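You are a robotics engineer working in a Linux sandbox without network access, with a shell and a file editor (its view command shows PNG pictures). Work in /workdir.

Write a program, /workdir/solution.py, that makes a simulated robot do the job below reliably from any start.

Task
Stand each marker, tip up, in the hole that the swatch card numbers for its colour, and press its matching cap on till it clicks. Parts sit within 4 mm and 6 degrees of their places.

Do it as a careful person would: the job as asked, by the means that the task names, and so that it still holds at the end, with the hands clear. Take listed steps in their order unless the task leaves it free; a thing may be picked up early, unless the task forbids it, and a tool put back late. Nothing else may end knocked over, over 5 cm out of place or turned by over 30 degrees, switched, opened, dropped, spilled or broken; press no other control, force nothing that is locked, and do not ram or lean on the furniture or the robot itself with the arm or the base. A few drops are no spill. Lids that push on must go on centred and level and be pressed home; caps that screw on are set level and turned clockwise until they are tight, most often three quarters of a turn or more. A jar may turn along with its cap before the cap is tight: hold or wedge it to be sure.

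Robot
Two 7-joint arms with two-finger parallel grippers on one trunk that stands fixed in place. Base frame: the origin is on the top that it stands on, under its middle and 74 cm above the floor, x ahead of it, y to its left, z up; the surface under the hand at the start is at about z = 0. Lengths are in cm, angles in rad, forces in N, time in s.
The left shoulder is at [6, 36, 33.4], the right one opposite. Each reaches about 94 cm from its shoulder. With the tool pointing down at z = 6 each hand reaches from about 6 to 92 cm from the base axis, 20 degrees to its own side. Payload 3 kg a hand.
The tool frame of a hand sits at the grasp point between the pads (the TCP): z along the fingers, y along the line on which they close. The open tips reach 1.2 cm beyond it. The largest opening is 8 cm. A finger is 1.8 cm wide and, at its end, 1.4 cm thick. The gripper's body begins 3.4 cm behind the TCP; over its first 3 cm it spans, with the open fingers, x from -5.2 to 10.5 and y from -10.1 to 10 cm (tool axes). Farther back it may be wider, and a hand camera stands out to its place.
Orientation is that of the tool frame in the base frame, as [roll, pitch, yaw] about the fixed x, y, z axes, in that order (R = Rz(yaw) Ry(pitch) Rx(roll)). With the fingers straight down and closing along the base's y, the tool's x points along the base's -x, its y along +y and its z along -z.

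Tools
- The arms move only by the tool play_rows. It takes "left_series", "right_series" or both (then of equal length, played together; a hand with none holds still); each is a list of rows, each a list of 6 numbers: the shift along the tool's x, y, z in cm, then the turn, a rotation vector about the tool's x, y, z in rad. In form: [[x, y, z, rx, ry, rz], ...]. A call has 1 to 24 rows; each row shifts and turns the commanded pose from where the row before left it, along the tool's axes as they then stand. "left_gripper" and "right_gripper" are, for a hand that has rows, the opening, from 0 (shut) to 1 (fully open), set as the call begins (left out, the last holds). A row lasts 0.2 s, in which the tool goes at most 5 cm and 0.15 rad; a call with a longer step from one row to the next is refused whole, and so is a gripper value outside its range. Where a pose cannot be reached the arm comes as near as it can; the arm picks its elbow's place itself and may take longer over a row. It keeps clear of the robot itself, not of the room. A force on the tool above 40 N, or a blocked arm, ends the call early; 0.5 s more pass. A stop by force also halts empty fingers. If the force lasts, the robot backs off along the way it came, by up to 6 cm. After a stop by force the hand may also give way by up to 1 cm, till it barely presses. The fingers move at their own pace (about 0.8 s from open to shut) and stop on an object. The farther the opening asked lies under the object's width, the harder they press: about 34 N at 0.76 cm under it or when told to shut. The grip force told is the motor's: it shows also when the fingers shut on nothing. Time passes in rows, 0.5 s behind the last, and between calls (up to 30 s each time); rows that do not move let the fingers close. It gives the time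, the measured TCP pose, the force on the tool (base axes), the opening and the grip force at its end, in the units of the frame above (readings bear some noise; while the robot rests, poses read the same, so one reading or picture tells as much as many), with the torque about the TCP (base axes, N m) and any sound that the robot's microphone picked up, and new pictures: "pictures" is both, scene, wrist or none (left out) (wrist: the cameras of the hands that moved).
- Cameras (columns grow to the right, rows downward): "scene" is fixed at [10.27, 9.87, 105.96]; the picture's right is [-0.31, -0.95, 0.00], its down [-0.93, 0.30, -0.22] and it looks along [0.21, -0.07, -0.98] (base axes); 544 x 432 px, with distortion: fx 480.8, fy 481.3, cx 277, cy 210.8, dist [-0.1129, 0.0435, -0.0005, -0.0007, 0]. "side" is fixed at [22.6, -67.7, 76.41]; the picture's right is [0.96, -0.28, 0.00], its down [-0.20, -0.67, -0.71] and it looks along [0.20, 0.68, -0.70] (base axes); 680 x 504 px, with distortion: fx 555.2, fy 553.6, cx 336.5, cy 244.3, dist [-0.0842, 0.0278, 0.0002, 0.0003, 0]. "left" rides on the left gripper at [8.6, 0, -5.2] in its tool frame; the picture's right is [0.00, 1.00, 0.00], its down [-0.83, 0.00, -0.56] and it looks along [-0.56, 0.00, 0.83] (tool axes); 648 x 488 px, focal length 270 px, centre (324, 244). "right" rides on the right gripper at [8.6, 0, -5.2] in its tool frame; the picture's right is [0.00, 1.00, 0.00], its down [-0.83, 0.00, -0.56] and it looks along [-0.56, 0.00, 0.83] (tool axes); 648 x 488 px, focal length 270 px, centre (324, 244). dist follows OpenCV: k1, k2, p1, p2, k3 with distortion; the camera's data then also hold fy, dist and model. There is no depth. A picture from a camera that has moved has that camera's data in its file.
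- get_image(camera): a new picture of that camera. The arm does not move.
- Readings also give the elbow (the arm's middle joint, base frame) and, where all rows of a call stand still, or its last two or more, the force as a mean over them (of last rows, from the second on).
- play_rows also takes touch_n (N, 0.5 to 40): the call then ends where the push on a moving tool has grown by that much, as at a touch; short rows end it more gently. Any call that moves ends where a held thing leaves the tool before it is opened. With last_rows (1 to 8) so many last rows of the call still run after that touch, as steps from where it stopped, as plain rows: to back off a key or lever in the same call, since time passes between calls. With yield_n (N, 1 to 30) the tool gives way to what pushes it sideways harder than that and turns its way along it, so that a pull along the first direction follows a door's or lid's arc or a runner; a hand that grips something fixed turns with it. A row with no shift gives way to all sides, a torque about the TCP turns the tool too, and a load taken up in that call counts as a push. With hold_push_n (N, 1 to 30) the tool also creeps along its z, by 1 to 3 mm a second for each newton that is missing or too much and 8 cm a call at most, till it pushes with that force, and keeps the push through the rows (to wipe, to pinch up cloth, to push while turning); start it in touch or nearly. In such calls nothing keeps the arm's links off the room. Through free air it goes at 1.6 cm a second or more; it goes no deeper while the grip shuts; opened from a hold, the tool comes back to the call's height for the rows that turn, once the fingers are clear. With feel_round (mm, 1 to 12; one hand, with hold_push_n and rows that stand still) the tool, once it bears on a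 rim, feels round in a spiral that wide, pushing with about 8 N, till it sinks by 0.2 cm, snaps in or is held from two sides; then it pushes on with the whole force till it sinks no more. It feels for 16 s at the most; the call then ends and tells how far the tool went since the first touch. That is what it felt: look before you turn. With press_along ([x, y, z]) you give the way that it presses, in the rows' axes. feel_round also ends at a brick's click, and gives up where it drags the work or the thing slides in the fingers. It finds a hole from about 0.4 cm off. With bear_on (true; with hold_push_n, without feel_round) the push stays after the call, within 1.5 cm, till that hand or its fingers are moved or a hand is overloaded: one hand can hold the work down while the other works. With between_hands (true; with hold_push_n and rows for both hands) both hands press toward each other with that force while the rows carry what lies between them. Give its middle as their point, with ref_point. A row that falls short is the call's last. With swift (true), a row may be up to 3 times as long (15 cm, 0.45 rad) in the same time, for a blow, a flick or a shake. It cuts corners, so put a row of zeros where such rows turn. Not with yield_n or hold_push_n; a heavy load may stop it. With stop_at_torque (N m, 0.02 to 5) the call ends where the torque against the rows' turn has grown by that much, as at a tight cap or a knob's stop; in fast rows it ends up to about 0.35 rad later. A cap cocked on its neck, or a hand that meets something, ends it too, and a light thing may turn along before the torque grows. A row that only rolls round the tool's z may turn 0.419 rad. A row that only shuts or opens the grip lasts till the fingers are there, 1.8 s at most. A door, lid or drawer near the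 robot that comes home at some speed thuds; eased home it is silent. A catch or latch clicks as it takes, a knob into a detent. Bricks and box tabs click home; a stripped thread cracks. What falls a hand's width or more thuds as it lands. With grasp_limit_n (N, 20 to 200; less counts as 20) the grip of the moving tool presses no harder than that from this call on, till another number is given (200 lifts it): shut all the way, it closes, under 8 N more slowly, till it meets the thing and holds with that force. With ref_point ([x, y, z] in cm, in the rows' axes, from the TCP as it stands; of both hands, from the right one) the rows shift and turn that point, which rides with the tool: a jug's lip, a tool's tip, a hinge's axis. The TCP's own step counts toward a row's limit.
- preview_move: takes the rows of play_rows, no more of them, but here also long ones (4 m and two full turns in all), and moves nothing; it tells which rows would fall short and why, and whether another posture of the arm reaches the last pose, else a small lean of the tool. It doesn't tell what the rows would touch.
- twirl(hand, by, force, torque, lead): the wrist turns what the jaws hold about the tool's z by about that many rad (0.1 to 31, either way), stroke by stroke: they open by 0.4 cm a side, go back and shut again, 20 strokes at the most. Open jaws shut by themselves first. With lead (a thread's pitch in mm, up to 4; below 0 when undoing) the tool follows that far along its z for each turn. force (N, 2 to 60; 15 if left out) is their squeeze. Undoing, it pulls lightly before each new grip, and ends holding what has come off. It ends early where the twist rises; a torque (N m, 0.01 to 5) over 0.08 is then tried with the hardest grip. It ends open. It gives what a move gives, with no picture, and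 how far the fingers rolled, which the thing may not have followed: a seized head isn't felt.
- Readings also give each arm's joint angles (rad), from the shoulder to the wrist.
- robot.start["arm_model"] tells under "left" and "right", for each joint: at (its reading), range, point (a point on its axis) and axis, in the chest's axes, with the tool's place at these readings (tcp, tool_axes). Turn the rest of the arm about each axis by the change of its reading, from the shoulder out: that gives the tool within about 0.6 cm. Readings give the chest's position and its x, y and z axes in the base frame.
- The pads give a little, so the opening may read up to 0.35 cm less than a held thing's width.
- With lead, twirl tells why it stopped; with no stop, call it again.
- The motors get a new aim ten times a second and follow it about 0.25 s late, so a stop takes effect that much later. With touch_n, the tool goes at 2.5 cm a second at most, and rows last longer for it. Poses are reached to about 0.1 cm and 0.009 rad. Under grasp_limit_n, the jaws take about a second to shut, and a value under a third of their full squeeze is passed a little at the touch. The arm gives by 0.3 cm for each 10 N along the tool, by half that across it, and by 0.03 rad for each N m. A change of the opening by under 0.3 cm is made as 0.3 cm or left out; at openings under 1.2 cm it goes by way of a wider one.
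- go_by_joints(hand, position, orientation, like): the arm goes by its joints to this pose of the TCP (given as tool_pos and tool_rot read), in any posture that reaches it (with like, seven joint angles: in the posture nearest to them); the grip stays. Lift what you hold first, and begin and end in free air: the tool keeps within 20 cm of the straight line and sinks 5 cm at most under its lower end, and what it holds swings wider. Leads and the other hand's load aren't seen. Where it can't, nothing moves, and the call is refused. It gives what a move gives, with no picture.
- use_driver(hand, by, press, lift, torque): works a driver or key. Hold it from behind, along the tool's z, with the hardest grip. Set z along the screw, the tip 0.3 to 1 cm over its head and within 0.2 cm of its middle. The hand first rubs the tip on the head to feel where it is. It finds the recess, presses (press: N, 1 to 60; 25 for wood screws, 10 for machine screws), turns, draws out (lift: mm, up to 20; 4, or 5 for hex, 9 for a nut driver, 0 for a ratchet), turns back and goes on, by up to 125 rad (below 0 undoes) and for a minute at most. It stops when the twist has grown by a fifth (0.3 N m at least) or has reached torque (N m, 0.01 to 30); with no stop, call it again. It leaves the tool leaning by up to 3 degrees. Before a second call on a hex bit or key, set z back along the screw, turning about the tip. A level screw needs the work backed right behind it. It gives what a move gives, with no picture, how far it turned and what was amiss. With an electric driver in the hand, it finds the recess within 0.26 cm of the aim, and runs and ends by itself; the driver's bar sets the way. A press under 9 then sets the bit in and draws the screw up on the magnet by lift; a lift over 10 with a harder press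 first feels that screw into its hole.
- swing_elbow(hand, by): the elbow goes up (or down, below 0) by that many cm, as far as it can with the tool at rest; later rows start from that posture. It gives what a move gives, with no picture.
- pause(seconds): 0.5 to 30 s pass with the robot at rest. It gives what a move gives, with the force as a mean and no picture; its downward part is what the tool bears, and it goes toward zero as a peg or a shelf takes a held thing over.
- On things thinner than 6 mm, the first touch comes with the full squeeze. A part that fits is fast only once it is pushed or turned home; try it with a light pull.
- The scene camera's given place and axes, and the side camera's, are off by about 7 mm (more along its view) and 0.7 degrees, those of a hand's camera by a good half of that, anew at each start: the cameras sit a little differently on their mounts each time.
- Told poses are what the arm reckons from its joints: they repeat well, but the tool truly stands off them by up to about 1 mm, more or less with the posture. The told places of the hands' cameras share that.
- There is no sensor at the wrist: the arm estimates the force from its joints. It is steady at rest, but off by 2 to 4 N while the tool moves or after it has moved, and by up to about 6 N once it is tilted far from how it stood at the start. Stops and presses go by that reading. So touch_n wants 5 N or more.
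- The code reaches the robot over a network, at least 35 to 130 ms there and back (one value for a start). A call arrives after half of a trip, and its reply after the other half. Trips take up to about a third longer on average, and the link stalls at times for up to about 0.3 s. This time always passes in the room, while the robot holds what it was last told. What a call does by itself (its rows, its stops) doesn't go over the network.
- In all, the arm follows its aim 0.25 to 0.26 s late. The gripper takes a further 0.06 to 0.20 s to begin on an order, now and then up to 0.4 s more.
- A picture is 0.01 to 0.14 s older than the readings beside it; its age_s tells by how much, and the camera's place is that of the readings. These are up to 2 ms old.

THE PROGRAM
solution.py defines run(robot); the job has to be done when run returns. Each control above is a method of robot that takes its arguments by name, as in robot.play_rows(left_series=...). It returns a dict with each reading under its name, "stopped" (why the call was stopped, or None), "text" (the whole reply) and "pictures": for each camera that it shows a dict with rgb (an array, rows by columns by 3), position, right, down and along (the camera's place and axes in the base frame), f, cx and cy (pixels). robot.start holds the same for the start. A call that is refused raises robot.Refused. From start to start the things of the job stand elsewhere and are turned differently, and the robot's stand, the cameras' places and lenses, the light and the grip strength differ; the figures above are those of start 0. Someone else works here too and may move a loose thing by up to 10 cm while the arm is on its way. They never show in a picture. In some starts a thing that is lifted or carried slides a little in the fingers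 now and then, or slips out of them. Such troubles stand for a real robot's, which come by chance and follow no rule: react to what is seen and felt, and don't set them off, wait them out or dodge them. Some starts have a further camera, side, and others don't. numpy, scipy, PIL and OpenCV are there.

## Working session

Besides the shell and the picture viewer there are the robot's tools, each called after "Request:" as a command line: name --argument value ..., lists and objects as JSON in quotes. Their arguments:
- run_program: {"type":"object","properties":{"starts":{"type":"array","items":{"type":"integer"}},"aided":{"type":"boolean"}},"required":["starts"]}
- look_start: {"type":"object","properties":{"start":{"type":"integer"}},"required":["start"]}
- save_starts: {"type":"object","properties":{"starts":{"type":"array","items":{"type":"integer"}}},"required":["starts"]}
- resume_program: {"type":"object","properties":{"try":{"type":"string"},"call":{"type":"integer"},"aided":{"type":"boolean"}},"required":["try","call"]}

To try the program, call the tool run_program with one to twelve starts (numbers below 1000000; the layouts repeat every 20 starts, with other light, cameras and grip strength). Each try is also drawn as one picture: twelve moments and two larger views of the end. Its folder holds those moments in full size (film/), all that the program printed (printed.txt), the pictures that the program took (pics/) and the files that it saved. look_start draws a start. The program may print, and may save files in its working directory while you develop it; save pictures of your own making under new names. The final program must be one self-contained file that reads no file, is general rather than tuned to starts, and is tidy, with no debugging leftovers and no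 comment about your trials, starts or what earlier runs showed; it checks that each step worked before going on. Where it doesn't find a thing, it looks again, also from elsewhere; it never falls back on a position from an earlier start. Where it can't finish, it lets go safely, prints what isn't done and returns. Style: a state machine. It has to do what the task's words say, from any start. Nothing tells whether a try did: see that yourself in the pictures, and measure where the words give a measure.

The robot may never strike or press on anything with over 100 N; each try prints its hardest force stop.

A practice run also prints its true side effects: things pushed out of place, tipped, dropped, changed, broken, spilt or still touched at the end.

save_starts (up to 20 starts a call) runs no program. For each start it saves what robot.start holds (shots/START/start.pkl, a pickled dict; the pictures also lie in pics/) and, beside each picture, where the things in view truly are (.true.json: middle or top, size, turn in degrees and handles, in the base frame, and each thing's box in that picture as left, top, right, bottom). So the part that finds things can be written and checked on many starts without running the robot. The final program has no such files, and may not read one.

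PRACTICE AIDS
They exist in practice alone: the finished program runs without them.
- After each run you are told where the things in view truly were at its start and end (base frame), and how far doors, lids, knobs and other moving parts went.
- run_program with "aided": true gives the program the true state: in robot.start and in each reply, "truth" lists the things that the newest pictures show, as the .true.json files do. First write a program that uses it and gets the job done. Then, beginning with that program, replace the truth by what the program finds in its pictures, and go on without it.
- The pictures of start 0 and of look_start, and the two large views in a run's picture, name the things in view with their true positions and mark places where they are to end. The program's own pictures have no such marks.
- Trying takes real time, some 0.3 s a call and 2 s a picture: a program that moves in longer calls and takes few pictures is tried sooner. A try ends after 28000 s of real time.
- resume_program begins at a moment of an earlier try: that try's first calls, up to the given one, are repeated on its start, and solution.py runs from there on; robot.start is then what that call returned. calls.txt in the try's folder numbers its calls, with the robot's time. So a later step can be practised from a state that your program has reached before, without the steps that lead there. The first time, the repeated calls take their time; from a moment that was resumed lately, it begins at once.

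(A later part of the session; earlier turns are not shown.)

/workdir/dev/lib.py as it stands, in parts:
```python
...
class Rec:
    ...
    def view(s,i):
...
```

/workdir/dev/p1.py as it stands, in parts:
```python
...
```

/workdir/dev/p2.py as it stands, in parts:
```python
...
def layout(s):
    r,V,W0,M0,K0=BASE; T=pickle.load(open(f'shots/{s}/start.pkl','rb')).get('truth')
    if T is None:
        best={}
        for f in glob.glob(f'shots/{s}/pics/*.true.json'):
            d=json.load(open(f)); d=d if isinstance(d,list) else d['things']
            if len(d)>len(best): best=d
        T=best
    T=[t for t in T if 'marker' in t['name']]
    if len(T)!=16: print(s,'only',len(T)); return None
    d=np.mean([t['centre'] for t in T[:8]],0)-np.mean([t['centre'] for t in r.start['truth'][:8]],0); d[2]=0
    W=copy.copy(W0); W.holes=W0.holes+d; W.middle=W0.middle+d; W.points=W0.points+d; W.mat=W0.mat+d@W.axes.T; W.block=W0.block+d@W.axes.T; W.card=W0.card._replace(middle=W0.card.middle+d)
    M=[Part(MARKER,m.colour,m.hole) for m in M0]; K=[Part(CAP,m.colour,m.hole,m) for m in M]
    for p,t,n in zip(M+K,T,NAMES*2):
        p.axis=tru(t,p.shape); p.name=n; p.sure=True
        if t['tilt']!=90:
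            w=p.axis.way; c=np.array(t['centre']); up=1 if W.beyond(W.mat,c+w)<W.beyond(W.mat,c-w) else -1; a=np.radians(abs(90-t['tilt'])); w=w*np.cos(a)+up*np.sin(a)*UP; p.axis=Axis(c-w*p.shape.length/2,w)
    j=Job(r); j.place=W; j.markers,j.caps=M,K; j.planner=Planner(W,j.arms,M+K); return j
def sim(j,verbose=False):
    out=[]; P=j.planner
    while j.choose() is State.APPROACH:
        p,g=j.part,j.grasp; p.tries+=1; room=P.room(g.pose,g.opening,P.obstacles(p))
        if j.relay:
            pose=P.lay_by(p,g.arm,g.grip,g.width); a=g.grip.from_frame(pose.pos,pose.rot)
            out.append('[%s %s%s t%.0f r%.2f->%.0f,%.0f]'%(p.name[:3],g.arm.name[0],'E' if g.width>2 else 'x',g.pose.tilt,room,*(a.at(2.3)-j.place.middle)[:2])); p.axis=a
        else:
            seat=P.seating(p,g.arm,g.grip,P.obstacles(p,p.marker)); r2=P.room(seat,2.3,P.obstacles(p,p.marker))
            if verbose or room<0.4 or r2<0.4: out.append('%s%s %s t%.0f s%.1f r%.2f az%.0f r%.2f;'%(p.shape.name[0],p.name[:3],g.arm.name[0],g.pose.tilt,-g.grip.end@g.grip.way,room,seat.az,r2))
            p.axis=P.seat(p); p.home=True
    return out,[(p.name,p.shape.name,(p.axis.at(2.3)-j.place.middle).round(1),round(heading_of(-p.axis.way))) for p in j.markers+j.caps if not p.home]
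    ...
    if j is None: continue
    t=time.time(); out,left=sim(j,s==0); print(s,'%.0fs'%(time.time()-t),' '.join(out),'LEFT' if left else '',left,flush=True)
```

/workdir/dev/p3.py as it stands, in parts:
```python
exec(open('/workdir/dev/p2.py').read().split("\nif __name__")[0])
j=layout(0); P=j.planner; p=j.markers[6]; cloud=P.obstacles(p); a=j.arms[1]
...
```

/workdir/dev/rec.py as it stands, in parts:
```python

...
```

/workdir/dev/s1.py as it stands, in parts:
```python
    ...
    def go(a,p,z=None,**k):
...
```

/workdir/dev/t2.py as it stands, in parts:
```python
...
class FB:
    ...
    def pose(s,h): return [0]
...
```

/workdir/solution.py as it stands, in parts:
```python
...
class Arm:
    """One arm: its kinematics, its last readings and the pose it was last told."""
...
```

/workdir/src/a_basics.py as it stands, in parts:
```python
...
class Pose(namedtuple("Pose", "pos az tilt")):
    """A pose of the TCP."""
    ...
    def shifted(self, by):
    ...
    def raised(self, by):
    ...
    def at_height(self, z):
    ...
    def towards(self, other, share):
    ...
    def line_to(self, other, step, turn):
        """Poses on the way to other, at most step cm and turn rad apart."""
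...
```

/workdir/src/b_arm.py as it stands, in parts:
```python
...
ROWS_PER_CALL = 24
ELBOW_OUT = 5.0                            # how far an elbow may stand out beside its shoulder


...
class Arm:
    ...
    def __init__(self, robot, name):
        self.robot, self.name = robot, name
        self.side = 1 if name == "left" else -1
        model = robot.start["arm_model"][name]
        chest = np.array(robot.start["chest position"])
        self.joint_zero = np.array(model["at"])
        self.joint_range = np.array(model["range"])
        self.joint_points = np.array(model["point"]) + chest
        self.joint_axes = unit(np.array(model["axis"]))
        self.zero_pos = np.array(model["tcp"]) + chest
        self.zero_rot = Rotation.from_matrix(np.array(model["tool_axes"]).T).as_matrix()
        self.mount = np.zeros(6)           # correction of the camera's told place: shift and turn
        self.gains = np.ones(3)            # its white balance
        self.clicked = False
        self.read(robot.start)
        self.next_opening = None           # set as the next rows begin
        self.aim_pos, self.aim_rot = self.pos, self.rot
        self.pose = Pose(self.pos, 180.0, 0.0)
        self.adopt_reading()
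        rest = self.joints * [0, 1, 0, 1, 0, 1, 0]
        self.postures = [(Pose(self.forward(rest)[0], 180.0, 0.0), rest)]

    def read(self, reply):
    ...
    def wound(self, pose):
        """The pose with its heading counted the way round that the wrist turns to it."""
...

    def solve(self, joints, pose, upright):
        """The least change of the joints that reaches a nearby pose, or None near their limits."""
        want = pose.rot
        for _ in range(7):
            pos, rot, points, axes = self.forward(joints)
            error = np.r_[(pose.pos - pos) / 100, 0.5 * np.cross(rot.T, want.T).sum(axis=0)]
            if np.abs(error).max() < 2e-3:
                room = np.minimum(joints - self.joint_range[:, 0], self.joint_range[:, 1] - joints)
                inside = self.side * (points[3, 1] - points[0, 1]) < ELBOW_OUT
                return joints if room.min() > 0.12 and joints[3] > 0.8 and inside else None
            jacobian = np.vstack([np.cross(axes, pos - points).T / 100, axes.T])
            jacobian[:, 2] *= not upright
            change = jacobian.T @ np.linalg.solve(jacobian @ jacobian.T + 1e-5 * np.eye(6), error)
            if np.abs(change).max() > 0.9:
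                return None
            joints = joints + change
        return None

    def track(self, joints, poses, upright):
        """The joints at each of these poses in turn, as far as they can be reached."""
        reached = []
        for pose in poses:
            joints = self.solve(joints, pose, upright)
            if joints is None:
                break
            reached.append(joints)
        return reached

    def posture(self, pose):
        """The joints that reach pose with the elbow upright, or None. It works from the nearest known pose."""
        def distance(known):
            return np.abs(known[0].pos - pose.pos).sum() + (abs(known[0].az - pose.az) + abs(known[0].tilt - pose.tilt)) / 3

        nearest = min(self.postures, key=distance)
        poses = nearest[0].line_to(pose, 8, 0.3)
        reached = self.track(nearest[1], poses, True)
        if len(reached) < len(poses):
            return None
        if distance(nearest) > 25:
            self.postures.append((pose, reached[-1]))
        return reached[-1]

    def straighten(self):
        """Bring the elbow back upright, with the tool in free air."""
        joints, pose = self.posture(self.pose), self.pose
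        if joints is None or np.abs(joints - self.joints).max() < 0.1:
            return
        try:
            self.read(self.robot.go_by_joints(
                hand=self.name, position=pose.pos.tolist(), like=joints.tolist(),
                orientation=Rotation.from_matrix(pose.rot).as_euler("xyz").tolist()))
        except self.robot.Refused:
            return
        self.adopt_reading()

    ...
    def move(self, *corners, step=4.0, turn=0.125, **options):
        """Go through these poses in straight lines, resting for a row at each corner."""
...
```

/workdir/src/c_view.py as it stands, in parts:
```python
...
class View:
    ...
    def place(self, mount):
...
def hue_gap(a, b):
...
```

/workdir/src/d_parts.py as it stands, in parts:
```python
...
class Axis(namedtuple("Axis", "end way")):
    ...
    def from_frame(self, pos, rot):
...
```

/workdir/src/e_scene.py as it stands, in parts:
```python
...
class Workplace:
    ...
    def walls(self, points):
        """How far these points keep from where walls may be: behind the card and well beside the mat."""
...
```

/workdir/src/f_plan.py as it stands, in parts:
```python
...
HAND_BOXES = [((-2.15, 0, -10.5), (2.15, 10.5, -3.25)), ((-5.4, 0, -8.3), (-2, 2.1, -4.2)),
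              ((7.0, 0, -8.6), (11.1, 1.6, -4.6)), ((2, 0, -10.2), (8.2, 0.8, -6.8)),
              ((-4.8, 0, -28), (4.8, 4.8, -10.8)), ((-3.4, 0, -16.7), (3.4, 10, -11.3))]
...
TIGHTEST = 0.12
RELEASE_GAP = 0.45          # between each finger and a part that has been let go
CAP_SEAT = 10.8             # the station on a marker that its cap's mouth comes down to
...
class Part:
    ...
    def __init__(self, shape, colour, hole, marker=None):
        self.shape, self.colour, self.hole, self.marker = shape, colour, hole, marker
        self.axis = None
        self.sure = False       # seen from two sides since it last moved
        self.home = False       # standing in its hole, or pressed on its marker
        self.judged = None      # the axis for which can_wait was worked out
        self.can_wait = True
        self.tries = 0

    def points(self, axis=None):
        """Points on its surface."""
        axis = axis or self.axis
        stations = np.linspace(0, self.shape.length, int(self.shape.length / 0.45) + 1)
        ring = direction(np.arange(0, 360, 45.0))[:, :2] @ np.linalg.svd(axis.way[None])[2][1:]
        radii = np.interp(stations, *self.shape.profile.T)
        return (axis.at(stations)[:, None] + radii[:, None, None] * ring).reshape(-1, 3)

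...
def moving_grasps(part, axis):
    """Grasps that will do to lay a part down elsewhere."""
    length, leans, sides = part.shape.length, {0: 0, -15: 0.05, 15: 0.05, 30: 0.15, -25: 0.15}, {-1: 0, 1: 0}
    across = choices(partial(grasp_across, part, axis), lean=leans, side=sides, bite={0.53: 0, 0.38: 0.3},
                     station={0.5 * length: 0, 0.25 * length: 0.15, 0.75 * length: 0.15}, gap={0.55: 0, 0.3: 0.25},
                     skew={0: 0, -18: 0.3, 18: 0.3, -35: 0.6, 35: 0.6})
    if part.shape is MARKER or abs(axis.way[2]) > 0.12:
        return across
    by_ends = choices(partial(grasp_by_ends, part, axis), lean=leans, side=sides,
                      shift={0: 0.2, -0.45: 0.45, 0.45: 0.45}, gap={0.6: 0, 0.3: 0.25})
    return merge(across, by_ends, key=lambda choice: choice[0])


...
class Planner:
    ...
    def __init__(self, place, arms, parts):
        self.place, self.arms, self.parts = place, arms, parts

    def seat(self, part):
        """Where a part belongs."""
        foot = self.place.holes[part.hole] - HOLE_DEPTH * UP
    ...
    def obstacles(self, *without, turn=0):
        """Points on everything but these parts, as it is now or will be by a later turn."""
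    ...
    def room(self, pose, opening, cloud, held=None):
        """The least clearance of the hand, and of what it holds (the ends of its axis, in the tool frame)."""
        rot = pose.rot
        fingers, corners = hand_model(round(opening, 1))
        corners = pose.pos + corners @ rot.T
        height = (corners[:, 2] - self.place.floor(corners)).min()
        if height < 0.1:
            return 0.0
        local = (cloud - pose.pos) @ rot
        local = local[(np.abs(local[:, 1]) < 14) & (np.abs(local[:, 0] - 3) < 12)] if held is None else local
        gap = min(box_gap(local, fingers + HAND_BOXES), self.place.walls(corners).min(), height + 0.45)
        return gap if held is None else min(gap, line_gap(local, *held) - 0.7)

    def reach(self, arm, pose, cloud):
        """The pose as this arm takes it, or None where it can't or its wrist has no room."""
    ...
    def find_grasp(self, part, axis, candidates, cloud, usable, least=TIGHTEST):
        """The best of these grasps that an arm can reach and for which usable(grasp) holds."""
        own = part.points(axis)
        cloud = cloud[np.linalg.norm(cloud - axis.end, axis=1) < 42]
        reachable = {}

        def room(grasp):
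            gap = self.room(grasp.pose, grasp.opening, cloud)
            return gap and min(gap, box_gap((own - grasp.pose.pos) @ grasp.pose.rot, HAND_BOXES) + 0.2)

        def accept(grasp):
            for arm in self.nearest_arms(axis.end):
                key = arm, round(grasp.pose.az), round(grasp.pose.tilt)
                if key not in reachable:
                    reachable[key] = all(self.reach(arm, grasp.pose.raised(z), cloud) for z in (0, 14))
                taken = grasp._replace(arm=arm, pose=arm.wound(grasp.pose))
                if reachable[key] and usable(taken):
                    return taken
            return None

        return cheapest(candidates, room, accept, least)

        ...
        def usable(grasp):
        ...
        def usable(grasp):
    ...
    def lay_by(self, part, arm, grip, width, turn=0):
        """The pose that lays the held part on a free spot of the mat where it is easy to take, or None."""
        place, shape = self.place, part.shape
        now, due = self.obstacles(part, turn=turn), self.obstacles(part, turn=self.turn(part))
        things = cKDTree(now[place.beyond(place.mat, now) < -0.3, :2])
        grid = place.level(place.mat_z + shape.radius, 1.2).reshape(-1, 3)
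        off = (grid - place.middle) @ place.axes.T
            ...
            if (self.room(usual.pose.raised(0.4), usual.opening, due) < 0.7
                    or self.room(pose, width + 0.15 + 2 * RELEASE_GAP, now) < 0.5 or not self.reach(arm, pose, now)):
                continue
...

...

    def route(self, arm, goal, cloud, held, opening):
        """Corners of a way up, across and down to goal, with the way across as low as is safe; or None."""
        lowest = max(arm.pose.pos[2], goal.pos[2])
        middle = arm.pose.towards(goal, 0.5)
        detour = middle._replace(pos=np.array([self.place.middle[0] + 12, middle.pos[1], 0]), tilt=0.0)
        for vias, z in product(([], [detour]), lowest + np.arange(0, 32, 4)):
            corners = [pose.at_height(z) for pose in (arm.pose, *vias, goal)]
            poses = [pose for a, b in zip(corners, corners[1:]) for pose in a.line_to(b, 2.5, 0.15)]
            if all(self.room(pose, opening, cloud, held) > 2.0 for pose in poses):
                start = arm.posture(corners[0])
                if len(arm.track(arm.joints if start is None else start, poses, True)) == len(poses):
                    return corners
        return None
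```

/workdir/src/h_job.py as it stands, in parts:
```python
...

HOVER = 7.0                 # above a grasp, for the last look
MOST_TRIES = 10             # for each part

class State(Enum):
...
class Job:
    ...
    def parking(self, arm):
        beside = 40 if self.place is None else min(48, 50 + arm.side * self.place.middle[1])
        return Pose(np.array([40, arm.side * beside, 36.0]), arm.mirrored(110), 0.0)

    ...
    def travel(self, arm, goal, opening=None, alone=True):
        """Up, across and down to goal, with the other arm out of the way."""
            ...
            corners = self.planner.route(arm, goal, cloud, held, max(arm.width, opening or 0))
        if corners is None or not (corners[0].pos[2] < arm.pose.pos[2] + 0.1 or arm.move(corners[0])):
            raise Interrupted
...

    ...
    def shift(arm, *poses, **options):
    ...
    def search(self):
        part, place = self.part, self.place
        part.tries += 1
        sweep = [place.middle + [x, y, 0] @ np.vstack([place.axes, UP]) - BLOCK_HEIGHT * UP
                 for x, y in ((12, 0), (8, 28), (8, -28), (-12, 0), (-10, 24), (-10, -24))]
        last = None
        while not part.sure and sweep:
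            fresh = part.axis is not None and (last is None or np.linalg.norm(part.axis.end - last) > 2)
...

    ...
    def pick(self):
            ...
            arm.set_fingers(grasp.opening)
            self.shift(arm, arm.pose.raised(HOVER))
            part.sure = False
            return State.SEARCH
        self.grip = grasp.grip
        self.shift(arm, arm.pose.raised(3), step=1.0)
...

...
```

```bash
cd /workdir; python3 - <<'E'
p='/workdir/src/b_arm.py'; s=open(p).read()
old=s[s.index("        nearest = min(self.postures"):s.index("    def straighten")]
s=s.replace(old,'''        for known in (min(self.postures, key=distance), self.postures[0]):
            poses = known[0].line_to(pose, 8, 0.3)
            reached = self.track(known[1], poses, True)
            if len(reached) == len(poses):
                if distance(known) > 25:
                    self.postures.append((pose, reached[-1]))
                return reached[-1]
        return None

''')
s=s.replace("room.min() > 0.12","room.min() > 0.09")
open(p,'w').write(s)
p='/workdir/src/f_plan.py'; s=open(p).read()
s=s.replace("@ grasp.pose.rot, HAND_BOXES) + 0.2)","@ grasp.pose.rot, HAND_BOXES))")
s=s.replace("reachable[key] = all(self.reach(arm, grasp.pose.raised(z), cloud) for z in (0, 14))",
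"reachable[key] = all(self.reach(arm, grasp.pose.raised(z), cloud) for z in (0, HOVER))")
s=s.replace("{0: 0, -15: 0.05, 15: 0.05, 30: 0.15, -25: 0.15}","{0: 0, -15: 0.05, 15: 0.05, 30: 0.15, -25: 0.15, 42: 0.3}")
s=s.replace("RELEASE_GAP =","HOVER = 6.5                 # above a grasp, for the last look\nRELEASE_GAP =")
old=s[s.index("    def route(self"):]
s=s.replace(old,'''    def route(self, arm, goal, cloud, held, opening):
        """Corners of a way up, across and down to goal, with the way across as low as is safe; or None.

        Close to its shoulder the arm cannot rise straight, so the way may also slant outwards.
        """
        start, outwards = arm.pose, self.place.axes[0]
        joints = arm.posture(start)

        def steps(corners):
            return [pose for a, b in zip(corners, corners[1:]) for pose in a.line_to(b, 2.5, 0.15)]

        def clear(corners, least):
            return all(self.room(pose, opening, cloud, held) > least for pose in steps(corners))

        for slants, detour in product(((0, 0), (10, 0), (0, 10), (10, 10)), (False, True)):
            for z in max(start.pos[2], goal.pos[2]) + np.arange(0, 32, 4):
                first, last = (pose.at_height(z).shifted(slant * outwards) for pose, slant in zip((start, goal), slants))
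                via = first.towards(last, 0.5)
                via = via.shifted(max((self.place.middle - via.pos) @ outwards + 13, 0) * outwards)
                across = [first, via, last] if detour else [first, last]
                if clear(across, 2.0) and all(clear(leg, 1.0) for leg, slant in zip(([start, first], [last, goal]), slants) if slant):
                    poses = steps([start, *across, goal])
                    if len(arm.track(arm.joints if joints is None else joints, poses, True)) == len(poses):
                        return across
                    break
        return None
''')
open(p,'w').write(s)
p='/workdir/src/h_job.py'; s=open(p).read()
s=s.replace("HOVER = 7.0                 # above a grasp, for the last look\n","")
s=s.replace("(corners[0].pos[2] < arm.pose.pos[2] + 0.1 or arm.move(corners[0]))","(np.linalg.norm(corners[0].pos - arm.pose.pos) < 0.1 or arm.move(corners[0]))")
open(p,'w').write(s)

p='/workdir/dev/p2.py'; s=open(p).read()
s=s.replace("        if j.relay:\n","""        def go(goal,held=None):
            a=g.arm; cs=P.route(a,a.wound(goal),P.obstacles(p if held is not None else None),held,g.opening)
            if cs is None: out.append('NOROUTE(%s %s->%s)'%(p.name,a.pose,goal))
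            elif len(cs)>2: out.append('~')
            a.pose=a.wound(goal)
        for o in j.arms:
            if o is not g.arm:
                if o not in j.parked and P.route(o,j.parking(o),P.obstacles(),None,3) is None: out.append('NOPARK(%s)'%(o.pose,))
                o.pose=j.parking(o); j.parked.add(o)
        j.parked.discard(g.arm)
        go(g.pose.raised(HOVER)); g.arm.pose=g.pose.raised(3); held=g.grip.at(np.array([0,p.shape.length]))
        if j.relay:
""").replace("a=g.grip.from_frame(pose.pos,pose.rot)\n","a=g.grip.from_frame(pose.pos,pose.rot); go(pose.raised(4),held)\n").replace("            p.axis=P.seat(p)","            go(seat.raised(9.5),held); g.arm.pose=seat.raised(5); p.axis=P.seat(p)").replace("sim(j,s==0)","sim(j)")
s=s.replace("out.append('[%s %s%s t%.0f r%.2f->%.0f,%.0f]'%(p.name[:3],g.arm.name[0],'E' if g.width>2 else 'x',g.pose.tilt,room,*(a.at(2.3)-j.place.middle)[:2]))","out.append('[%s%s]'%(p.name[:2],' %.2f'%room if room<.35 else ''))")
open(p,'w').write(s)
E
export OMP_NUM_THREADS=1 OPENBLAS_NUM_THREADS=1; (timeout 560 python3 dev/p2.py 0 1 2 3 4 5 6 7 8 9 > /tmp/a.txt 2>&1 &  timeout 560 python3 dev/p2.py 10 11 12 13 14 15 16 17 18 19 > /tmp/b.txt 2>&1; wait); cat /tmp/a.txt /tmp/b.txt | cut -c1-700
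```

```text
0 10s NOPARK(Pose(pos=array([30.73,  1.88, 17.56]), az=0, tilt=np.float64(-50.00000000000001))) NOPARK(Pose(pos=array([30.31, -7.71, 14.96]), az=0, tilt=np.float64(-50.00000000000001))) ~ NOPARK(Pose(pos=array([30.65,  6.67, 21.16]), az=0, tilt=np.float64(-58.00000000000001))) cpin r t25 s3.7 r0.39 az360 r1.87; [re] NOPARK(Pose(pos=array([30.66,  1.88, 20.76]), az=0, tilt=np.float64(-52.0))) NOPARK(Pose(pos=array([35.72,  6.67, 17.56]), az=0, tilt=np.float64(-50.00000000000001))) NOPARK(Pose(pos=array([35.65,  1.88, 20.76]), az=0, tilt=np.float64(-52.0))) [gr] [te] [ye]  []
1 12s NOPARK(Pose(pos=array([54.01, 39.95, 29.1 ]), az=179.79424736444318, tilt=np.float64(-0.0572958521797853))) [vi 0.16] ~ NOPARK(Pose(pos=array([25.73,  1.88, 17.56]), az=0, tilt=np.float64(-50.00000000000001))) ~ ~ NOPARK(Pose(pos=array([25.31, -7.71, 14.96]), az=0, tilt=np.float64(-50.00000000000001))) ~ ~ NOPARK(Pose(pos=array([25.79,  6.67, 20.76]), az=0, tilt=np.float64(-52.0))) [pi] [re] NOPARK(Pose(pos=array([25.66,  1.88, 20.76]), az=0, tilt=np.float64(-52.0))) ~ NOPARK(Pose(pos=array([30.72,  6.67, 17.56]), az=0, tilt=np.float64(-50.00000000000001))) ~ ~ NOPARK(Pose(pos=array([30.5 , -7.71, 14.96]), az=0, tilt=np.float64(-50.00000000000001))) [gr] [ye] NOPARK(Pose(pos=array([30.
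2 13s ~ NOPARK(Pose(pos=array([25.73,  1.88, 17.56]), az=0, tilt=np.float64(-50.00000000000001))) ~ ~ NOPARK(Pose(pos=array([25.31, -7.71, 14.96]), az=0, tilt=np.float64(-50.00000000000001))) ~ NOPARK(Pose(pos=array([25.66, -7.71, 20.26]), az=0, tilt=np.float64(-58.00000000000001))) ~ ~ ~ NOPARK(Pose(pos=array([25.79,  6.67, 20.76]), az=0, tilt=np.float64(-52.0))) ~ NOPARK(Pose(pos=array([30.72,  6.67, 17.56]), az=0, tilt=np.float64(-50.00000000000001))) ~ ~ NOPARK(Pose(pos=array([30.5 , -7.71, 14.96]), az=0, tilt=np.float64(-50.00000000000001))) [ye] NOPARK(Pose(pos=array([30.64, -7.71, 20.76]), az=0, tilt=np.float64(-58.00000000000001))) [te] [bl] NOROUTE(blue Pose(pos=array([43.58, 27.47,
3 11s [or 0.19] NOPARK(Pose(pos=array([43.44, -2.73,  6.78]), az=225.0, tilt=0.0)) NOPARK(Pose(pos=array([30.78, 11.67, 17.56]), az=360, tilt=np.float64(-50.00000000000001))) ~ ~ NOPARK(Pose(pos=array([30.71, 11.67, 20.76]), az=360, tilt=np.float64(-52.00000000000001))) ~ [pi] [vi] NOPARK(Pose(pos=array([35.77,  6.88, 17.56]), az=360, tilt=np.float64(-50.00000000000001))) NOPARK(Pose(pos=array([35.54,  2.09, 14.96]), az=360, tilt=np.float64(-50.00000000000001))) ~ NOROUTE(yellow Pose(pos=array([ 40.  , -45.52,  36.  ]), az=250, tilt=0.0)->Pose(pos=array([ 51.06, -21.04,   9.37]), az=80.0, tilt=np.float64(32.0))) NOPARK(Pose(pos=array([35.82, -2.71, 20.76]), az=360, tilt=np.float64(-58.000000
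4 18s ~ NOPARK(Pose(pos=array([25.73,  1.88, 17.56]), az=0, tilt=np.float64(-50.00000000000001))) ~ ~ NOPARK(Pose(pos=array([25.31, -7.71, 14.96]), az=0, tilt=np.float64(-50.00000000000001))) ~ NOPARK(Pose(pos=array([25.66, -7.71, 20.76]), az=0, tilt=np.float64(-58.00000000000001))) ~ [re] [or] ~ NOPARK(Pose(pos=array([25.65,  6.67, 20.76]), az=0, tilt=np.float64(-58.00000000000001))) ~ NOPARK(Pose(pos=array([30.72,  6.67, 17.56]), az=0, tilt=np.float64(-50.00000000000001))) ~ ~ NOPARK(Pose(pos=array([30.78, -7.71, 21.16]), az=0, tilt=np.float64(-52.0))) [te] [gr] [bl]  []
5 11s NOPARK(Pose(pos=array([51.5 , -8.45, 35.73]), az=179.96599677215988, tilt=np.float64(-0.11459156853329154))) ~ NOPARK(Pose(pos=array([25.73, 11.67, 17.56]), az=360, tilt=np.float64(-50.00000000000001))) ~ ~ NOPARK(Pose(pos=array([25.66,  6.88, 21.16]), az=360, tilt=np.float64(-52.0))) [or] ~ [pi] NOPARK(Pose(pos=array([30.72,  6.88, 17.56]), az=360, tilt=np.float64(-50.00000000000001))) ~ NOPARK(Pose(pos=array([30.49,  2.09, 14.96]), az=360, tilt=np.float64(-50.00000000000001))) ~ cgre l t38 s3.7 r0.35 az0 r1.94; [te] ~ [ye]  []
6 17s NOPARK(Pose(pos=array([54.01, 39.95, 29.1 ]), az=179.79424736444318, tilt=np.float64(-0.0572958521797853))) [ye 0.23] ~ NOPARK(Pose(pos=array([25.73,  1.88, 17.56]), az=0, tilt=np.float64(-50.00000000000001))) ~ ~ NOPARK(Pose(pos=array([25.31, -7.71, 14.96]), az=0, tilt=np.float64(-50.00000000000001))) ~ ~ [pi] NOPARK(Pose(pos=array([25.66, -2.92, 20.76]), az=0, tilt=np.float64(-52.0))) [vi] NOPARK(Pose(pos=array([25.66, -7.71, 20.76]), az=0, tilt=np.float64(-52.0))) ~ NOPARK(Pose(pos=array([30.72,  6.67, 17.56]), az=0, tilt=np.float64(-50.00000000000001))) ~ ~ NOPARK(Pose(pos=array([30.5 , -7.71, 14.96]), az=0, tilt=np.float64(-50.00000000000001))) [gr] NOROUTE(blue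 Pose(pos=array([45
7 11s [te 0.23] NOPARK(Pose(pos=array([30.73, -8.12, 17.56]), az=0, tilt=np.float64(-50.00000000000001))) ~ NOPARK(Pose(pos=array([ 30.31, -17.71,  14.96]), az=0, tilt=np.float64(-50.00000000000001))) ~ NOPARK(Pose(pos=array([30.65, -3.33, 20.26]), az=0, tilt=np.float64(-58.00000000000001))) NOROUTE(red Pose(pos=array([ 43.03, -15.82,   5.66]), az=396.0, tilt=np.float64(-15.0))->Pose(pos=array([ 39.  , -39.7 ,   6.62]), az=135.0, tilt=np.float64(-14.999999999999998))) [re] NOROUTE(red Pose(pos=array([ 39.  , -39.7 ,   6.62]), az=135.0, tilt=np.float64(-14.999999999999998))->Pose(pos=array([ 40.52, -41.22,   9.2 ]), az=135.0, tilt=np.float64(32.0))) ~ ~ NOPARK(Pose(pos=array([35.72, -3.33, 17
8 11s ~ NOPARK(Pose(pos=array([25.73,  1.88, 17.56]), az=0, tilt=np.float64(-50.00000000000001))) ~ ~ NOPARK(Pose(pos=array([25.31, -7.71, 14.96]), az=0, tilt=np.float64(-50.00000000000001))) ~ ~ [re] NOPARK(Pose(pos=array([25.66,  1.88, 20.76]), az=0, tilt=np.float64(-52.0))) [vi] ~ ~ NOPARK(Pose(pos=array([30.72,  6.67, 17.56]), az=0, tilt=np.float64(-50.00000000000001))) ~ ~ NOROUTE(blue Pose(pos=array([30.5 , -7.71, 14.96]), az=0, tilt=np.float64(-50.00000000000001))->Pose(pos=array([43.09, 28.7 ,  9.25]), az=174.0, tilt=np.float64(38.0))) ~ NOPARK(Pose(pos=array([30.65, -2.91, 21.16]), az=0, tilt=np.float64(-52.0))) [ye] ~  []
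9 13s ~ NOPARK(Pose(pos=array([25.73,  1.88, 17.56]), az=0, tilt=np.float64(-50.00000000000001))) ~ ~ NOPARK(Pose(pos=array([25.31, -7.71, 14.96]), az=0, tilt=np.float64(-50.00000000000001))) ~ [vi] ~ [or] [re] ~ NOPARK(Pose(pos=array([25.66,  1.88, 20.76]), az=0, tilt=np.float64(-52.0))) ~ NOPARK(Pose(pos=array([30.72,  6.67, 17.56]), az=0, tilt=np.float64(-50.00000000000001))) ~ ~ NOPARK(Pose(pos=array([30.65, -2.91, 20.76]), az=0, tilt=np.float64(-52.0))) ~ [te] NOPARK(Pose(pos=array([30.65,  6.67, 20.76]), az=0, tilt=np.float64(-52.0))) [bl]  []
10 17s NOPARK(Pose(pos=array([25.78, -8.12, 17.56]), az=0, tilt=np.float64(-57.00000000000001))) ~ NOPARK(Pose(pos=array([ 25.36, -17.71,  14.96]), az=0, tilt=np.float64(-50.00000000000001))) ~ [or] [vi] NOPARK(Pose(pos=array([ 25.71, -17.71,  20.76]), az=0, tilt=np.float64(-52.0))) [re] NOPARK(Pose(pos=array([25.71, -8.12, 20.76]), az=0, tilt=np.float64(-52.0))) ~ NOPARK(Pose(pos=array([30.76, -3.33, 17.56]), az=0, tilt=np.float64(-57.00000000000001))) ~ NOPARK(Pose(pos=array([ 30.7 , -12.91,  20.26]), az=0, tilt=np.float64(-52.0))) NOROUTE(blue Pose(pos=array([40.  , 39.48, 36.  ]), az=110, tilt=0.0)->Pose(pos=array([30.54, 23.67,  9.36]), az=256.0, tilt=np.float64(45.0))) NOPARK(Pose(pos=
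11 13s NOPARK(Pose(pos=array([54.01, 39.95, 29.1 ]), az=179.79424736444318, tilt=np.float64(-0.0572958521797853))) [pi 0.18] NOPARK(Pose(pos=array([30.73,  1.88, 17.56]), az=0, tilt=np.float64(-50.00000000000001))) NOPARK(Pose(pos=array([30.31, -7.71, 14.96]), az=0, tilt=np.float64(-50.00000000000001))) ~ NOPARK(Pose(pos=array([30.63, -7.71, 20.26]), az=0, tilt=np.float64(-65.0))) NOPARK(Pose(pos=array([30.66,  1.88, 21.16]), az=0, tilt=np.float64(-52.0))) NOPARK(Pose(pos=array([35.72,  6.67, 17.56]), az=0, tilt=np.float64(-50.00000000000001))) NOPARK(Pose(pos=array([35.5 , -7.71, 14.96]), az=0, tilt=np.float64(-50.00000000000001))) [te] NOROUTE(blue Pose(pos=array([50.94, 19.52,  5.66]), az
12 12s [gr 0.23] [pi 0.26] NOPARK(Pose(pos=array([41.11, -6.32,  6.62]), az=360.0, tilt=np.float64(-14.999999999999998))) [vi] NOPARK(Pose(pos=array([30.78, 11.67, 17.56]), az=360, tilt=np.float64(-50.00000000000001))) ~ ~ NOPARK(Pose(pos=array([30.71,  6.88, 20.76]), az=360, tilt=np.float64(-52.0))) NOPARK(Pose(pos=array([30.71,  2.08, 21.16]), az=360, tilt=np.float64(-52.0))) NOPARK(Pose(pos=array([35.77,  6.88, 17.56]), az=360, tilt=np.float64(-50.00000000000001))) NOPARK(Pose(pos=array([35.54,  2.09, 14.96]), az=360, tilt=np.float64(-50.00000000000001))) ~ [te] [ye]  []
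13 13s NOPARK(Pose(pos=array([54.01, 39.95, 29.1 ]), az=179.79424736444318, tilt=np.float64(-0.0572958521797853))) [bl 0.35] NOPARK(Pose(pos=array([25.78, -3.12, 17.56]), az=0, tilt=np.float64(-57.00000000000001))) ~ NOPARK(Pose(pos=array([ 25.36, -12.71,  14.96]), az=0, tilt=np.float64(-50.00000000000001))) ~ ~ NOROUTE(orange Pose(pos=array([40.  , 44.48, 36.  ]), az=110, tilt=0.0)->Pose(pos=array([30.59, 28.9 ,  9.36]), az=255.0, tilt=np.float64(45.0))) ~ NOPARK(Pose(pos=array([25.82,  1.67, 20.76]), az=0, tilt=np.float64(-45.00000000000001))) [vi] ~ [pi] NOPARK(Pose(pos=array([ 38.46, -12.71,   6.41]), az=-45.0, tilt=0.0)) ~ ~ NOPARK(Pose(pos=array([30.76,  1.67, 17.56]), az=0, tilt=np.fl
14 19s ~ NOPARK(Pose(pos=array([25.73,  1.88, 17.56]), az=0, tilt=np.float64(-50.00000000000001))) ~ ~ NOPARK(Pose(pos=array([25.31, -7.71, 14.96]), az=0, tilt=np.float64(-50.00000000000001))) ~ NOPARK(Pose(pos=array([25.66,  6.67, 20.76]), az=0, tilt=np.float64(-52.0))) [pi] NOPARK(Pose(pos=array([36.06, -5.32,  6.62]), az=0.0, tilt=np.float64(-14.999999999999998))) [re] ~ NOPARK(Pose(pos=array([25.66,  1.88, 20.76]), az=0, tilt=np.float64(-52.0))) ~ NOPARK(Pose(pos=array([30.72,  6.67, 17.56]), az=0, tilt=np.float64(-50.00000000000001))) ~ ~ NOPARK(Pose(pos=array([30.5 , -7.71, 14.96]), az=0, tilt=np.float64(-50.00000000000001))) [ye] [te] ~ NOROUTE(blue Pose(pos=array([41.2 , 16.9 ,  5.45
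15 10s NOPARK(Pose(pos=array([51.5 , -8.45, 35.73]), az=179.96599677215988, tilt=np.float64(-0.11459156853329154))) ~ NOPARK(Pose(pos=array([25.73, 11.67, 17.56]), az=360, tilt=np.float64(-50.00000000000001))) ~ ~ ~ NOPARK(Pose(pos=array([25.66, -2.71, 20.76]), az=360, tilt=np.float64(-52.0))) ~ cora l t25 s2.8 r0.36 az0 r1.29; [pi] NOPARK(Pose(pos=array([30.72,  6.88, 17.56]), az=360, tilt=np.float64(-50.00000000000001))) ~ NOPARK(Pose(pos=array([30.49,  2.09, 14.96]), az=360, tilt=np.float64(-50.00000000000001))) ~ NOPARK(Pose(pos=array([30.62, 11.67, 20.76]), az=360, tilt=np.float64(-65.0))) [ye] [bl] NOPARK(Pose(pos=array([34.8 , 26.08,  6.7 ]), az=180.0, tilt=np.float64(-25.000000000000
16 5s ~ NOPARK(Pose(pos=array([25.73,  1.88, 17.56]), az=0, tilt=np.float64(-50.00000000000001))) ~ ~ NOPARK(Pose(pos=array([25.31, -7.71, 14.96]), az=0, tilt=np.float64(-50.00000000000001))) ~ [re] ~ [or] NOPARK(Pose(pos=array([25.66,  6.67, 20.76]), az=0, tilt=np.float64(-52.0))) ~ NOPARK(Pose(pos=array([30.72,  6.67, 17.56]), az=0, tilt=np.float64(-50.00000000000001))) ~ ~ NOPARK(Pose(pos=array([30.5 , -7.71, 14.96]), az=0, tilt=np.float64(-50.00000000000001))) ~  []
17 14s NOPARK(Pose(pos=array([30.73, -3.12, 17.56]), az=0, tilt=np.float64(-50.00000000000001))) ~ NOPARK(Pose(pos=array([ 30.31, -12.71,  14.96]), az=0, tilt=np.float64(-50.00000000000001))) ~ NOROUTE(red Pose(pos=array([40.  , 44.48, 36.  ]), az=110, tilt=0.0)->Pose(pos=array([52.73, 25.13,  9.35]), az=158.0, tilt=np.float64(25.0))) ~ [pi] NOPARK(Pose(pos=array([44.22, -8.3 ,  6.85]), az=45.0, tilt=np.float64(-24.999999999999996))) NOPARK(Pose(pos=array([35.72,  1.67, 17.56]), az=0, tilt=np.float64(-50.00000000000001))) ~ NOPARK(Pose(pos=array([35.65, -7.91, 20.76]), az=0, tilt=np.float64(-52.0))) [bl] NOPARK(Pose(pos=array([35.65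, -3.12, 20.76]), az=0, tilt=np.float64(-52.0))) [te] [ye]  
18 18s ~ NOPARK(Pose(pos=array([25.73,  1.88, 17.56]), az=0, tilt=np.float64(-50.00000000000001))) ~ ~ NOPARK(Pose(pos=array([25.31, -7.71, 14.96]), az=0, tilt=np.float64(-50.00000000000001))) ~ NOROUTE(red Pose(pos=array([25.66, -2.92, 20.76]), az=0, tilt=np.float64(-57.99999999999999))->Pose(pos=array([34.72, 33.85,  9.42]), az=30.0, tilt=np.float64(20.999999999999996))) NOROUTE(red Pose(pos=array([34.72, 33.85,  5.92]), az=30.0, tilt=np.float64(20.999999999999996))->Pose(pos=array([25.65,  1.88, 25.66]), az=0, tilt=np.float64(-45.00000000000001))) [vi] [or] NOPARK(Pose(pos=array([25.66,  6.67, 20.76]), az=0, tilt=np.float64(-52.0))) ~ NOPARK(Pose(pos=array([30.72,  6.67, 17.56]), az=0, ti
19 15s NOPARK(Pose(pos=array([30.73, -3.12, 17.56]), az=0, tilt=np.float64(-50.00000000000001))) ~ NOPARK(Pose(pos=array([ 30.31, -12.71,  14.96]), az=0, tilt=np.float64(-50.00000000000001))) ~ ~ [or] NOPARK(Pose(pos=array([30.66,  1.67, 20.76]), az=0, tilt=np.float64(-52.0))) [pi] NOPARK(Pose(pos=array([35.72,  1.67, 17.56]), az=0, tilt=np.float64(-50.00000000000001))) ~ [te] [bl] NOPARK(Pose(pos=array([35.65, -3.12, 20.76]), az=0, tilt=np.float64(-52.00000000000001))) [ye] LEFT [('green', 'cap', array([-2.6, 36.2, -4.6]), 19)]
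```

```bash
cd /workdir; python3 - <<'E'
p='/workdir/src/b_arm.py'; s=open(p).read()
s=s.replace("ELBOW_OUT = 5.0                            # how far an elbow may stand out beside its shoulder\n","")
s=s.replace("        self.clicked = False\n","        self.elbow_limit = self.side * self.joint_points[0, 1] + 5    # how far out to its side the elbow may go\n        self.clicked = False\n")
s=s.replace('''                room = np.minimum(joints - self.joint_range[:, 0], self.joint_range[:, 1] - joints)
                inside = self.side * (points[3, 1] - points[0, 1]) < ELBOW_OUT
                return joints if room.min() > 0.09 and joints[3] > 0.8 and inside else None
''','''                inside = self.side * points[3, 1] < self.elbow_limit
                return joints if self.leeway(joints).min() > 0.06 and joints[3] > 0.8 and inside else None
''')
s=s.replace('''    def solve(self''','''    def leeway(self, joints):
        return np.minimum(joints - self.joint_range[:, 0], self.joint_range[:, 1] - joints)

    def solve(self''')
open(p,'w').write(s)
p='/workdir/src/f_plan.py'; s=open(p).read()
s=s.replace('''        if joints is None:
            return None
        points = arm.forward''','''        if joints is None or (arm.leeway(joints) < JOINT_LEEWAY).any():
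            return None
        points = arm.forward''')
s=s.replace("RELEASE_GAP =","JOINT_LEEWAY = np.array([0.2, 0.2, 0.2, 0.09, 0.3, 0.2, 0.3])\nRELEASE_GAP =")
s=s.replace('''                if key not in reachable:
                    reachable[key] = all(''','''                if key not in reachable:
                    reachable[key] = not part.failed_like(arm, grasp.pose) and all(''')
s=s.replace('''reachable[key] = not part.failed_like(arm, grasp.pose) and all(self.reach(arm, grasp.pose.raised(z), cloud) for z in (0, HOVER))
                taken = grasp._replace(arm=arm, pose=arm.wound(grasp.pose))
                if reachable[key] and usable(taken):''','''reachable[key] = all(self.reach(arm, grasp.pose.raised(z), cloud) for z in (0, HOVER))
                taken = grasp._replace(arm=arm, pose=arm.wound(grasp.pose))
                if reachable[key] and not part.failed_with(taken) and usable(taken):''')
s=s.replace('''        self.tries = 0

''','''        self.tries = 0
        self.failures = []      # (grasp, distance): grasps like it within that distance are not tried again

    def failed_with(self, grasp):
        return any(grasp.arm is old.arm and np.linalg.norm(grasp.pose.pos - old.pose.pos) < distance
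                   and abs(grasp.pose.az - old.pose.az) < 8 and abs(grasp.pose.tilt - old.pose.tilt) < 10
                   for old, distance in self.failures)

''')
s=s.replace('''        self.place, self.arms, self.parts = place, arms, parts
''','''        self.place, self.arms, self.parts = place, arms, parts
        for arm in arms:
            arm.elbow_limit = max(arm.elbow_limit, (arm.side * place.mat[:, 1]).max() + ROOM_BESIDE_MAT - 9)
''')
open(p,'w').write(s)
p='/workdir/src/h_job.py'; s=open(p).read()
s=s.replace("min(48, 50 + arm.side","min(46, 47 + arm.side")
open(p,'w').write(s)
p='/workdir/dev/p2.py'; s=open(p).read()
s=s.replace("out.append('NOROUTE(%s %s->%s)'%(p.name,a.pose,goal))","out.append('NR(%s %s %s>%s)'%(p.name[:2],a.name[0],F(a.pose),F(a.wound(goal))))").replace("out.append('NOPARK(%s)'%(o.pose,))","out.append('NP(%s %s)'%(o.name[0],F(o.pose)))").replace("elif len(cs)>2: out.append('~')","")
s=s.replace("def sim(","F=lambda p:'%.0f,%.0f,%.0f,%.0f,%.0f'%(*p.pos,p.az,p.tilt)\ndef sim(").replace("    j=Job(r);","    j=Job(r)\n    for a in j.arms: a.pose=Pose(np.array([40.,a.side*36,36]),180.,0.)\n   ")
open(p,'w').write(s)
E
export OMP_NUM_THREADS=1 OPENBLAS_NUM_THREADS=1; (timeout 560 python3 dev/p2.py 0 1 2 3 4 5 6 7 8 9 > /tmp/a.txt 2>&1 &  timeout 560 python3 dev/p2.py 10 11 12 13 14 15 16 17 18 19 > /tmp/b.txt 2>&1; wait); cat /tmp/a.txt /tmp/b.txt | grep -E "NR|NP|LEFT|Error|line" | cut -c1-260
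```

```text
2 12s [re] [ye] [te] [bl] NR(bl l 44,27,7,45,30>45,29,9,225,38) [gr]  []
6 13s [ye 0.23] [pi] [vi] [gr] NR(bl l 46,33,6,-16,0>35,29,7,225,-0) [bl] NR(bl l 35,29,7,225,-0>35,30,9,225,38)  []
7 10s [te 0.23] NR(re r 43,-16,6,396,-15>39,-40,7,135,-15) [re] NR(re r 39,-40,7,135,-15>41,-41,9,135,32) NR(bl l 36,-3,21,0,-52>52,21,9,231,38) NR(bl l 52,21,6,231,38>36,-8,25,0,-52) [gr] [ye]  []
8 11s [re] [vi] NR(bl l 30,-8,15,0,-50>43,29,9,174,38) [ye]  []
17 11s NR(re l 40,41,36,110,0>53,25,9,158,25) [pi] [bl] [te] [ye]  []
18 17s NR(re l 26,-3,21,0,-58>35,34,9,30,21) NR(re l 35,34,6,30,21>26,2,26,0,-45) [vi] [or] [ye] [bl] [te] [gr]  []
19 11s [or] [pi] [te] [bl] [ye] LEFT [('green', 'cap', array([-2.6, 36.2, -4.6]), 19)]
```

```bash
cd /workdir; cat > dev/p3.py <<'E'
exec(open('/workdir/dev/p2.py').read().split("\nif __name__")[0])
for s,ai,a,b in ((2,0,(44,27,7,45,30),(45,29,9,225,38)),(7,1,(43,-16,6,396,-15),(39,-40,7,135,-15)),(7,0,(36,-3,21,0,-52),(52,21,9,231,38)),(8,0,(30,-8,15,0,-50),(43,29,9,174,38)),(17,0,(40,41,36,110,0),(53,25,9,158,25)),(18,0,(26,-3,21,0,-58),(35,34,9,30,21))):
    j=layout(s); arm=j.arms[ai]; A,B=[Pose(np.array(x[:3],float),*x[3:]) for x in(a,b)]; print(s,arm.posture(A),arm.posture(B))
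    z=max(A.pos[2],B.pos[2])+8
    ps=[p for u,v in zip([A,A.at_height(z),B.at_height(z)],[A.at_height(z),B.at_height(z),B]) for p in u.line_to(v,2.5,.15)]
    q=arm.track(arm.posture(A),ps,True); print('   ',len(q),len(ps),q[-1],F(ps[len(q)-1]),'room',min(j.planner.room(p,2.5,j.planner.obstacles()) for p in ps))
E
python3 dev/p3.py
```

```text
2 [ 0.26  0.18  0.    2.67 -1.56  0.45 -0.61] [0.01 0.29 0.   2.4  0.54 1.02 0.37]
    29 29 [0.01 0.29 0.   2.4  0.54 1.02 0.37] 45,29,9,225,38 room 0.19664367958429807
7 [ 0.5   0.3   0.    2.47 -0.06  0.63 -3.22] None
    24 39 [ 0.19 -0.25  0.    2.97  0.66  0.26 -1.27] 40,-31,15,228,-15 room 2.9106210111828243
7 [ 0.7   0.4   0.    1.89  0.53  1.61 -2.64] [0.15 0.43 0.   2.18 0.67 1.03 0.54]
    41 41 [0.15 0.43 0.   2.18 0.67 1.03 0.54] 52,21,9,231,38 room 1.802922892141467
8 [ 0.85  0.47  0.    1.97  0.62  1.41 -2.62] [0.17 0.33 0.   2.32 0.04 1.16 0.03]
    33 33 [0.17 0.33 0.   2.32 0.04 1.15 0.03] 43,29,9,174,38 room 1.55505332230641
17 [-0.15 -0.67  0.    2.62  0.    1.19 -1.37] [ 0.25  0.43  0.    2.12 -0.07  1.03 -0.09]
    27 27 [ 0.25  0.43  0.    2.12 -0.07  1.03 -0.09] 53,25,9,158,25 room 1.314477180981271
18 [ 0.8   0.27  0.    2.14  0.66  1.57 -2.64] None
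    17 28 [ 0.36 -0.89  0.    2.95 -0.09  1.01 -2.31] 33,27,29,24,6 room 3.0
```

```bash
cd /workdir; python3 - <<'E'
p='/workdir/src/f_plan.py'; s=open(p).read()
s=s.replace("        if height < 0.1:\n","        if height < 0.1 or self.place.walls(corners).min() < 0:\n")
s=s.replace("fingers + HAND_BOXES), self.place.walls(corners).min(), height + 0.45)","fingers + HAND_BOXES), height + 0.45)")
s=s.replace("for z in (0, HOVER))\n","for z in heights)\n")
s=s.replace("        reachable = {}\n","        reachable, heights = {}, (0, HOVER, 16) if least > TIGHTEST else (0, HOVER)\n")
s=s.replace('''< 0.5 or not self.reach(arm, pose, now)):''','''< 0.5
                    or not all(self.reach(arm, pose.raised(z), now) for z in (0, 16))):''')
old=s[s.index("        for slants, detour in"):]
s=s.replace(old,'''        for slants, detour in product(((0, 0), (10, 0), (0, 10), (10, 10)), (None, 13, 19)):
            attempts = 0
            for z in max(start.pos[2], goal.pos[2]) + np.arange(0, 32, 4):
                first, last = (pose.at_height(z).shifted(slant * outwards) for pose, slant in zip((start, goal), slants))
                across = [first, last]
                if detour:
                    via = first.towards(last, 0.5)
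                    short = max((self.place.middle - via.pos) @ outwards + detour, 0)
                    across.insert(1, via.shifted(short * outwards)._replace(tilt=0.0))
                slanted = [leg for leg, slant in zip(([start, first], [last, goal]), slants) if slant]
                if clear(across, 2.0) and all(clear(leg, 0.8) for leg in slanted):
                    poses = steps([start, *across, goal])
                    if len(arm.track(arm.joints if joints is None else joints, poses, True)) == len(poses):
                        return across
                    attempts += 1
                    if attempts == 3:
                        break
        return None
''')
open(p,'w').write(s)
E
export OMP_NUM_THREADS=1 OPENBLAS_NUM_THREADS=1; (timeout 560 python3 dev/p2.py 0 1 2 3 4 5 6 7 8 9 > /tmp/a.txt 2>&1 &  timeout 560 python3 dev/p2.py 10 11 12 13 14 15 16 17 18 19 > /tmp/b.txt 2>&1; wait); cat /tmp/a.txt /tmp/b.txt | grep -E "NR|NP|LEFT|Error|line" | cut -c1-260; cat /tmp/a.txt /tmp/b.txt | wc -l
```

```text
14 12s [pi] [re] [ye] [te] [bl] NR(bl r 40,-46,36,250,0>35,20,9,270,38) [gr]  []
19 12s [or] [pi] [te] [bl] [ye] LEFT [('green', 'cap', array([-2.6, 36.2, -4.6]), 19)]
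20
```

```bash
cd /workdir; python3 - <<'E'
p='/workdir/src/h_job.py'; s=open(p).read()
s=s.replace('''        part.tries += 1
        self.travel(arm, grasp.pose.raised(HOVER), grasp.opening)
''','''        part.tries += 1
        part.failures.append((grasp, 3.0))
        self.travel(arm, grasp.pose.raised(HOVER), grasp.opening)
        part.failures.pop()
''')
s=s.replace('''            self.shift(arm, arm.pose.raised(HOVER))
            part.sure = False
''','''            self.shift(arm, arm.pose.raised(HOVER))
            part.sure = False
            part.failures.append((grasp, 0.45))
''')
open(p,'w').write(s)
E
cat > dev/trace.py <<'E'

# ---- practice only: trace
_T=open('trace.txt','w',buffering=1); _N='teal blue green yellow orange red pink violet'.split(); _H=(183,228,108,52,22,1,339,276); _R=[None]
np.set_printoptions(precision=2,suppress=True,linewidth=250)
def _k(p): return min(range(8),key=lambda i:abs(hue_gap(p.colour.hue,_H[i])))
def _nm(p): return '-' if p is None else p.shape.name[0]+_N[_k(p)]
def _log(*a): print('%4d %5.0f'%(len(_R[0].log)-1,_R[0].log[-1][2].get('t',0) or 0),*a,file=_T)
def _err(p,ax):
    T=[t for t in (_R[0].truth or []) if t['name']==('broad marker' if p.shape is MARKER else 'marker cap')]
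    if not T or ax is None: return ''
    c=ax.at(p.shape.length/2); t=min(T,key=lambda t:np.linalg.norm(c-t['centre']))
    return 'err %s tilt %.0f/%s'%(c-t['centre'],np.degrees(np.arccos(abs(ax.way[2]))),t.get('tilt'))
def _F(p): return '(%.1f,%.1f,%.1f az%.0f t%.0f)'%(*p.pos,p.az,p.tilt)
def _wrap_state(name):
    f=getattr(Job,name)
    def g(s):
        _R[0]=s.arms[0].robot; _R[0].job=s; c=_time.process_time()
        try: r=f(s)
        except Interrupted:
            _log(name.upper(),_nm(s.part),'INTERRUPTED',[(a.stopped,_F(a.pose),a.width) for a in s.arms],_tb.format_exc().split('\n')[-6].strip()); raise
        x=''
        if name=='choose' and r is State.APPROACH: x='%s %s open %.1f st %.1f %s'%(s.arm.name,_F(s.grasp.pose),s.grasp.opening,-s.grasp.grip.end@s.grasp.grip.way,'RELAY' if s.relay else '')
        if name in('pick','stand','press','carry','lay_down'): x='w %.2f click %s'%(s.arm.width,s.arm.clicked)
        if name=='search': x='sure %s %s'%(s.part.sure,_err(s.part,s.part.axis))
        if name=='survey' and s.planner: x='unsure %s worst %s'%([_nm(p) for p in s.markers+s.caps if not p.sure],s.place.middle)
        _log(name.upper(),_nm(s.part),'->',r.name,x,'cpu %.0f'%(_time.process_time()-c)); return r
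    setattr(Job,name,g)
for _s in State:
    if _s is not State.DONE: _wrap_state(_s.name.lower())
def _wrap_fit(name):
    f=globals()[name]
    def g(part,view,*a,**k):
        r=f(part,view,*a,**k); ax=r[0]
        if name=='fit_held':
            d=ax.end-a[0].end; ax=ax.from_frame(view.tool_pos,view.tool_rot); x='dend %s dang %.1f'%(d,np.degrees(np.linalg.norm(r[0].way-a[0].way)))
        elif name=='fit_resting': x='moved %s'%(ax.at(3.)-part.axis.at(3.))
        else: x='end %s top %s'%(ax.end,ax.at(part.shape.length))
        _log('   ',name,_nm(part),'sup %.2f'%r[1],x,_err(part,ax)); return r
    globals()[name]=g
for _n in('fit_resting','fit_held','fit_standing'): _wrap_fit(_n)
_feel=Arm.feel
def _f2(s,pose,force=6.0,step=0.5):
    r=_feel(s,pose,force,step); _log('    feel',force,'touch' if r else 'free','left',s.pos-pose.pos,'F',s.force,'click' if s.clicked else '',s.stopped if s.stopped and 'touch' not in str(s.stopped) else ''); return r
Arm.feel=_f2
E
cat > dev/build.sh <<'E'
#!/bin/bash
cd /workdir; cat src/[a-z]_*.py > solution.py
if [ "$1" = dev ]; then cat dev/rec.py dev/trace.py >> solution.py; fi
python3 -c "import ast;ast.parse(open('solution.py').read())" && wc -l solution.py
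E
chmod +x dev/build.sh; dev/build.sh dev
```

```text
1784 solution.py
```

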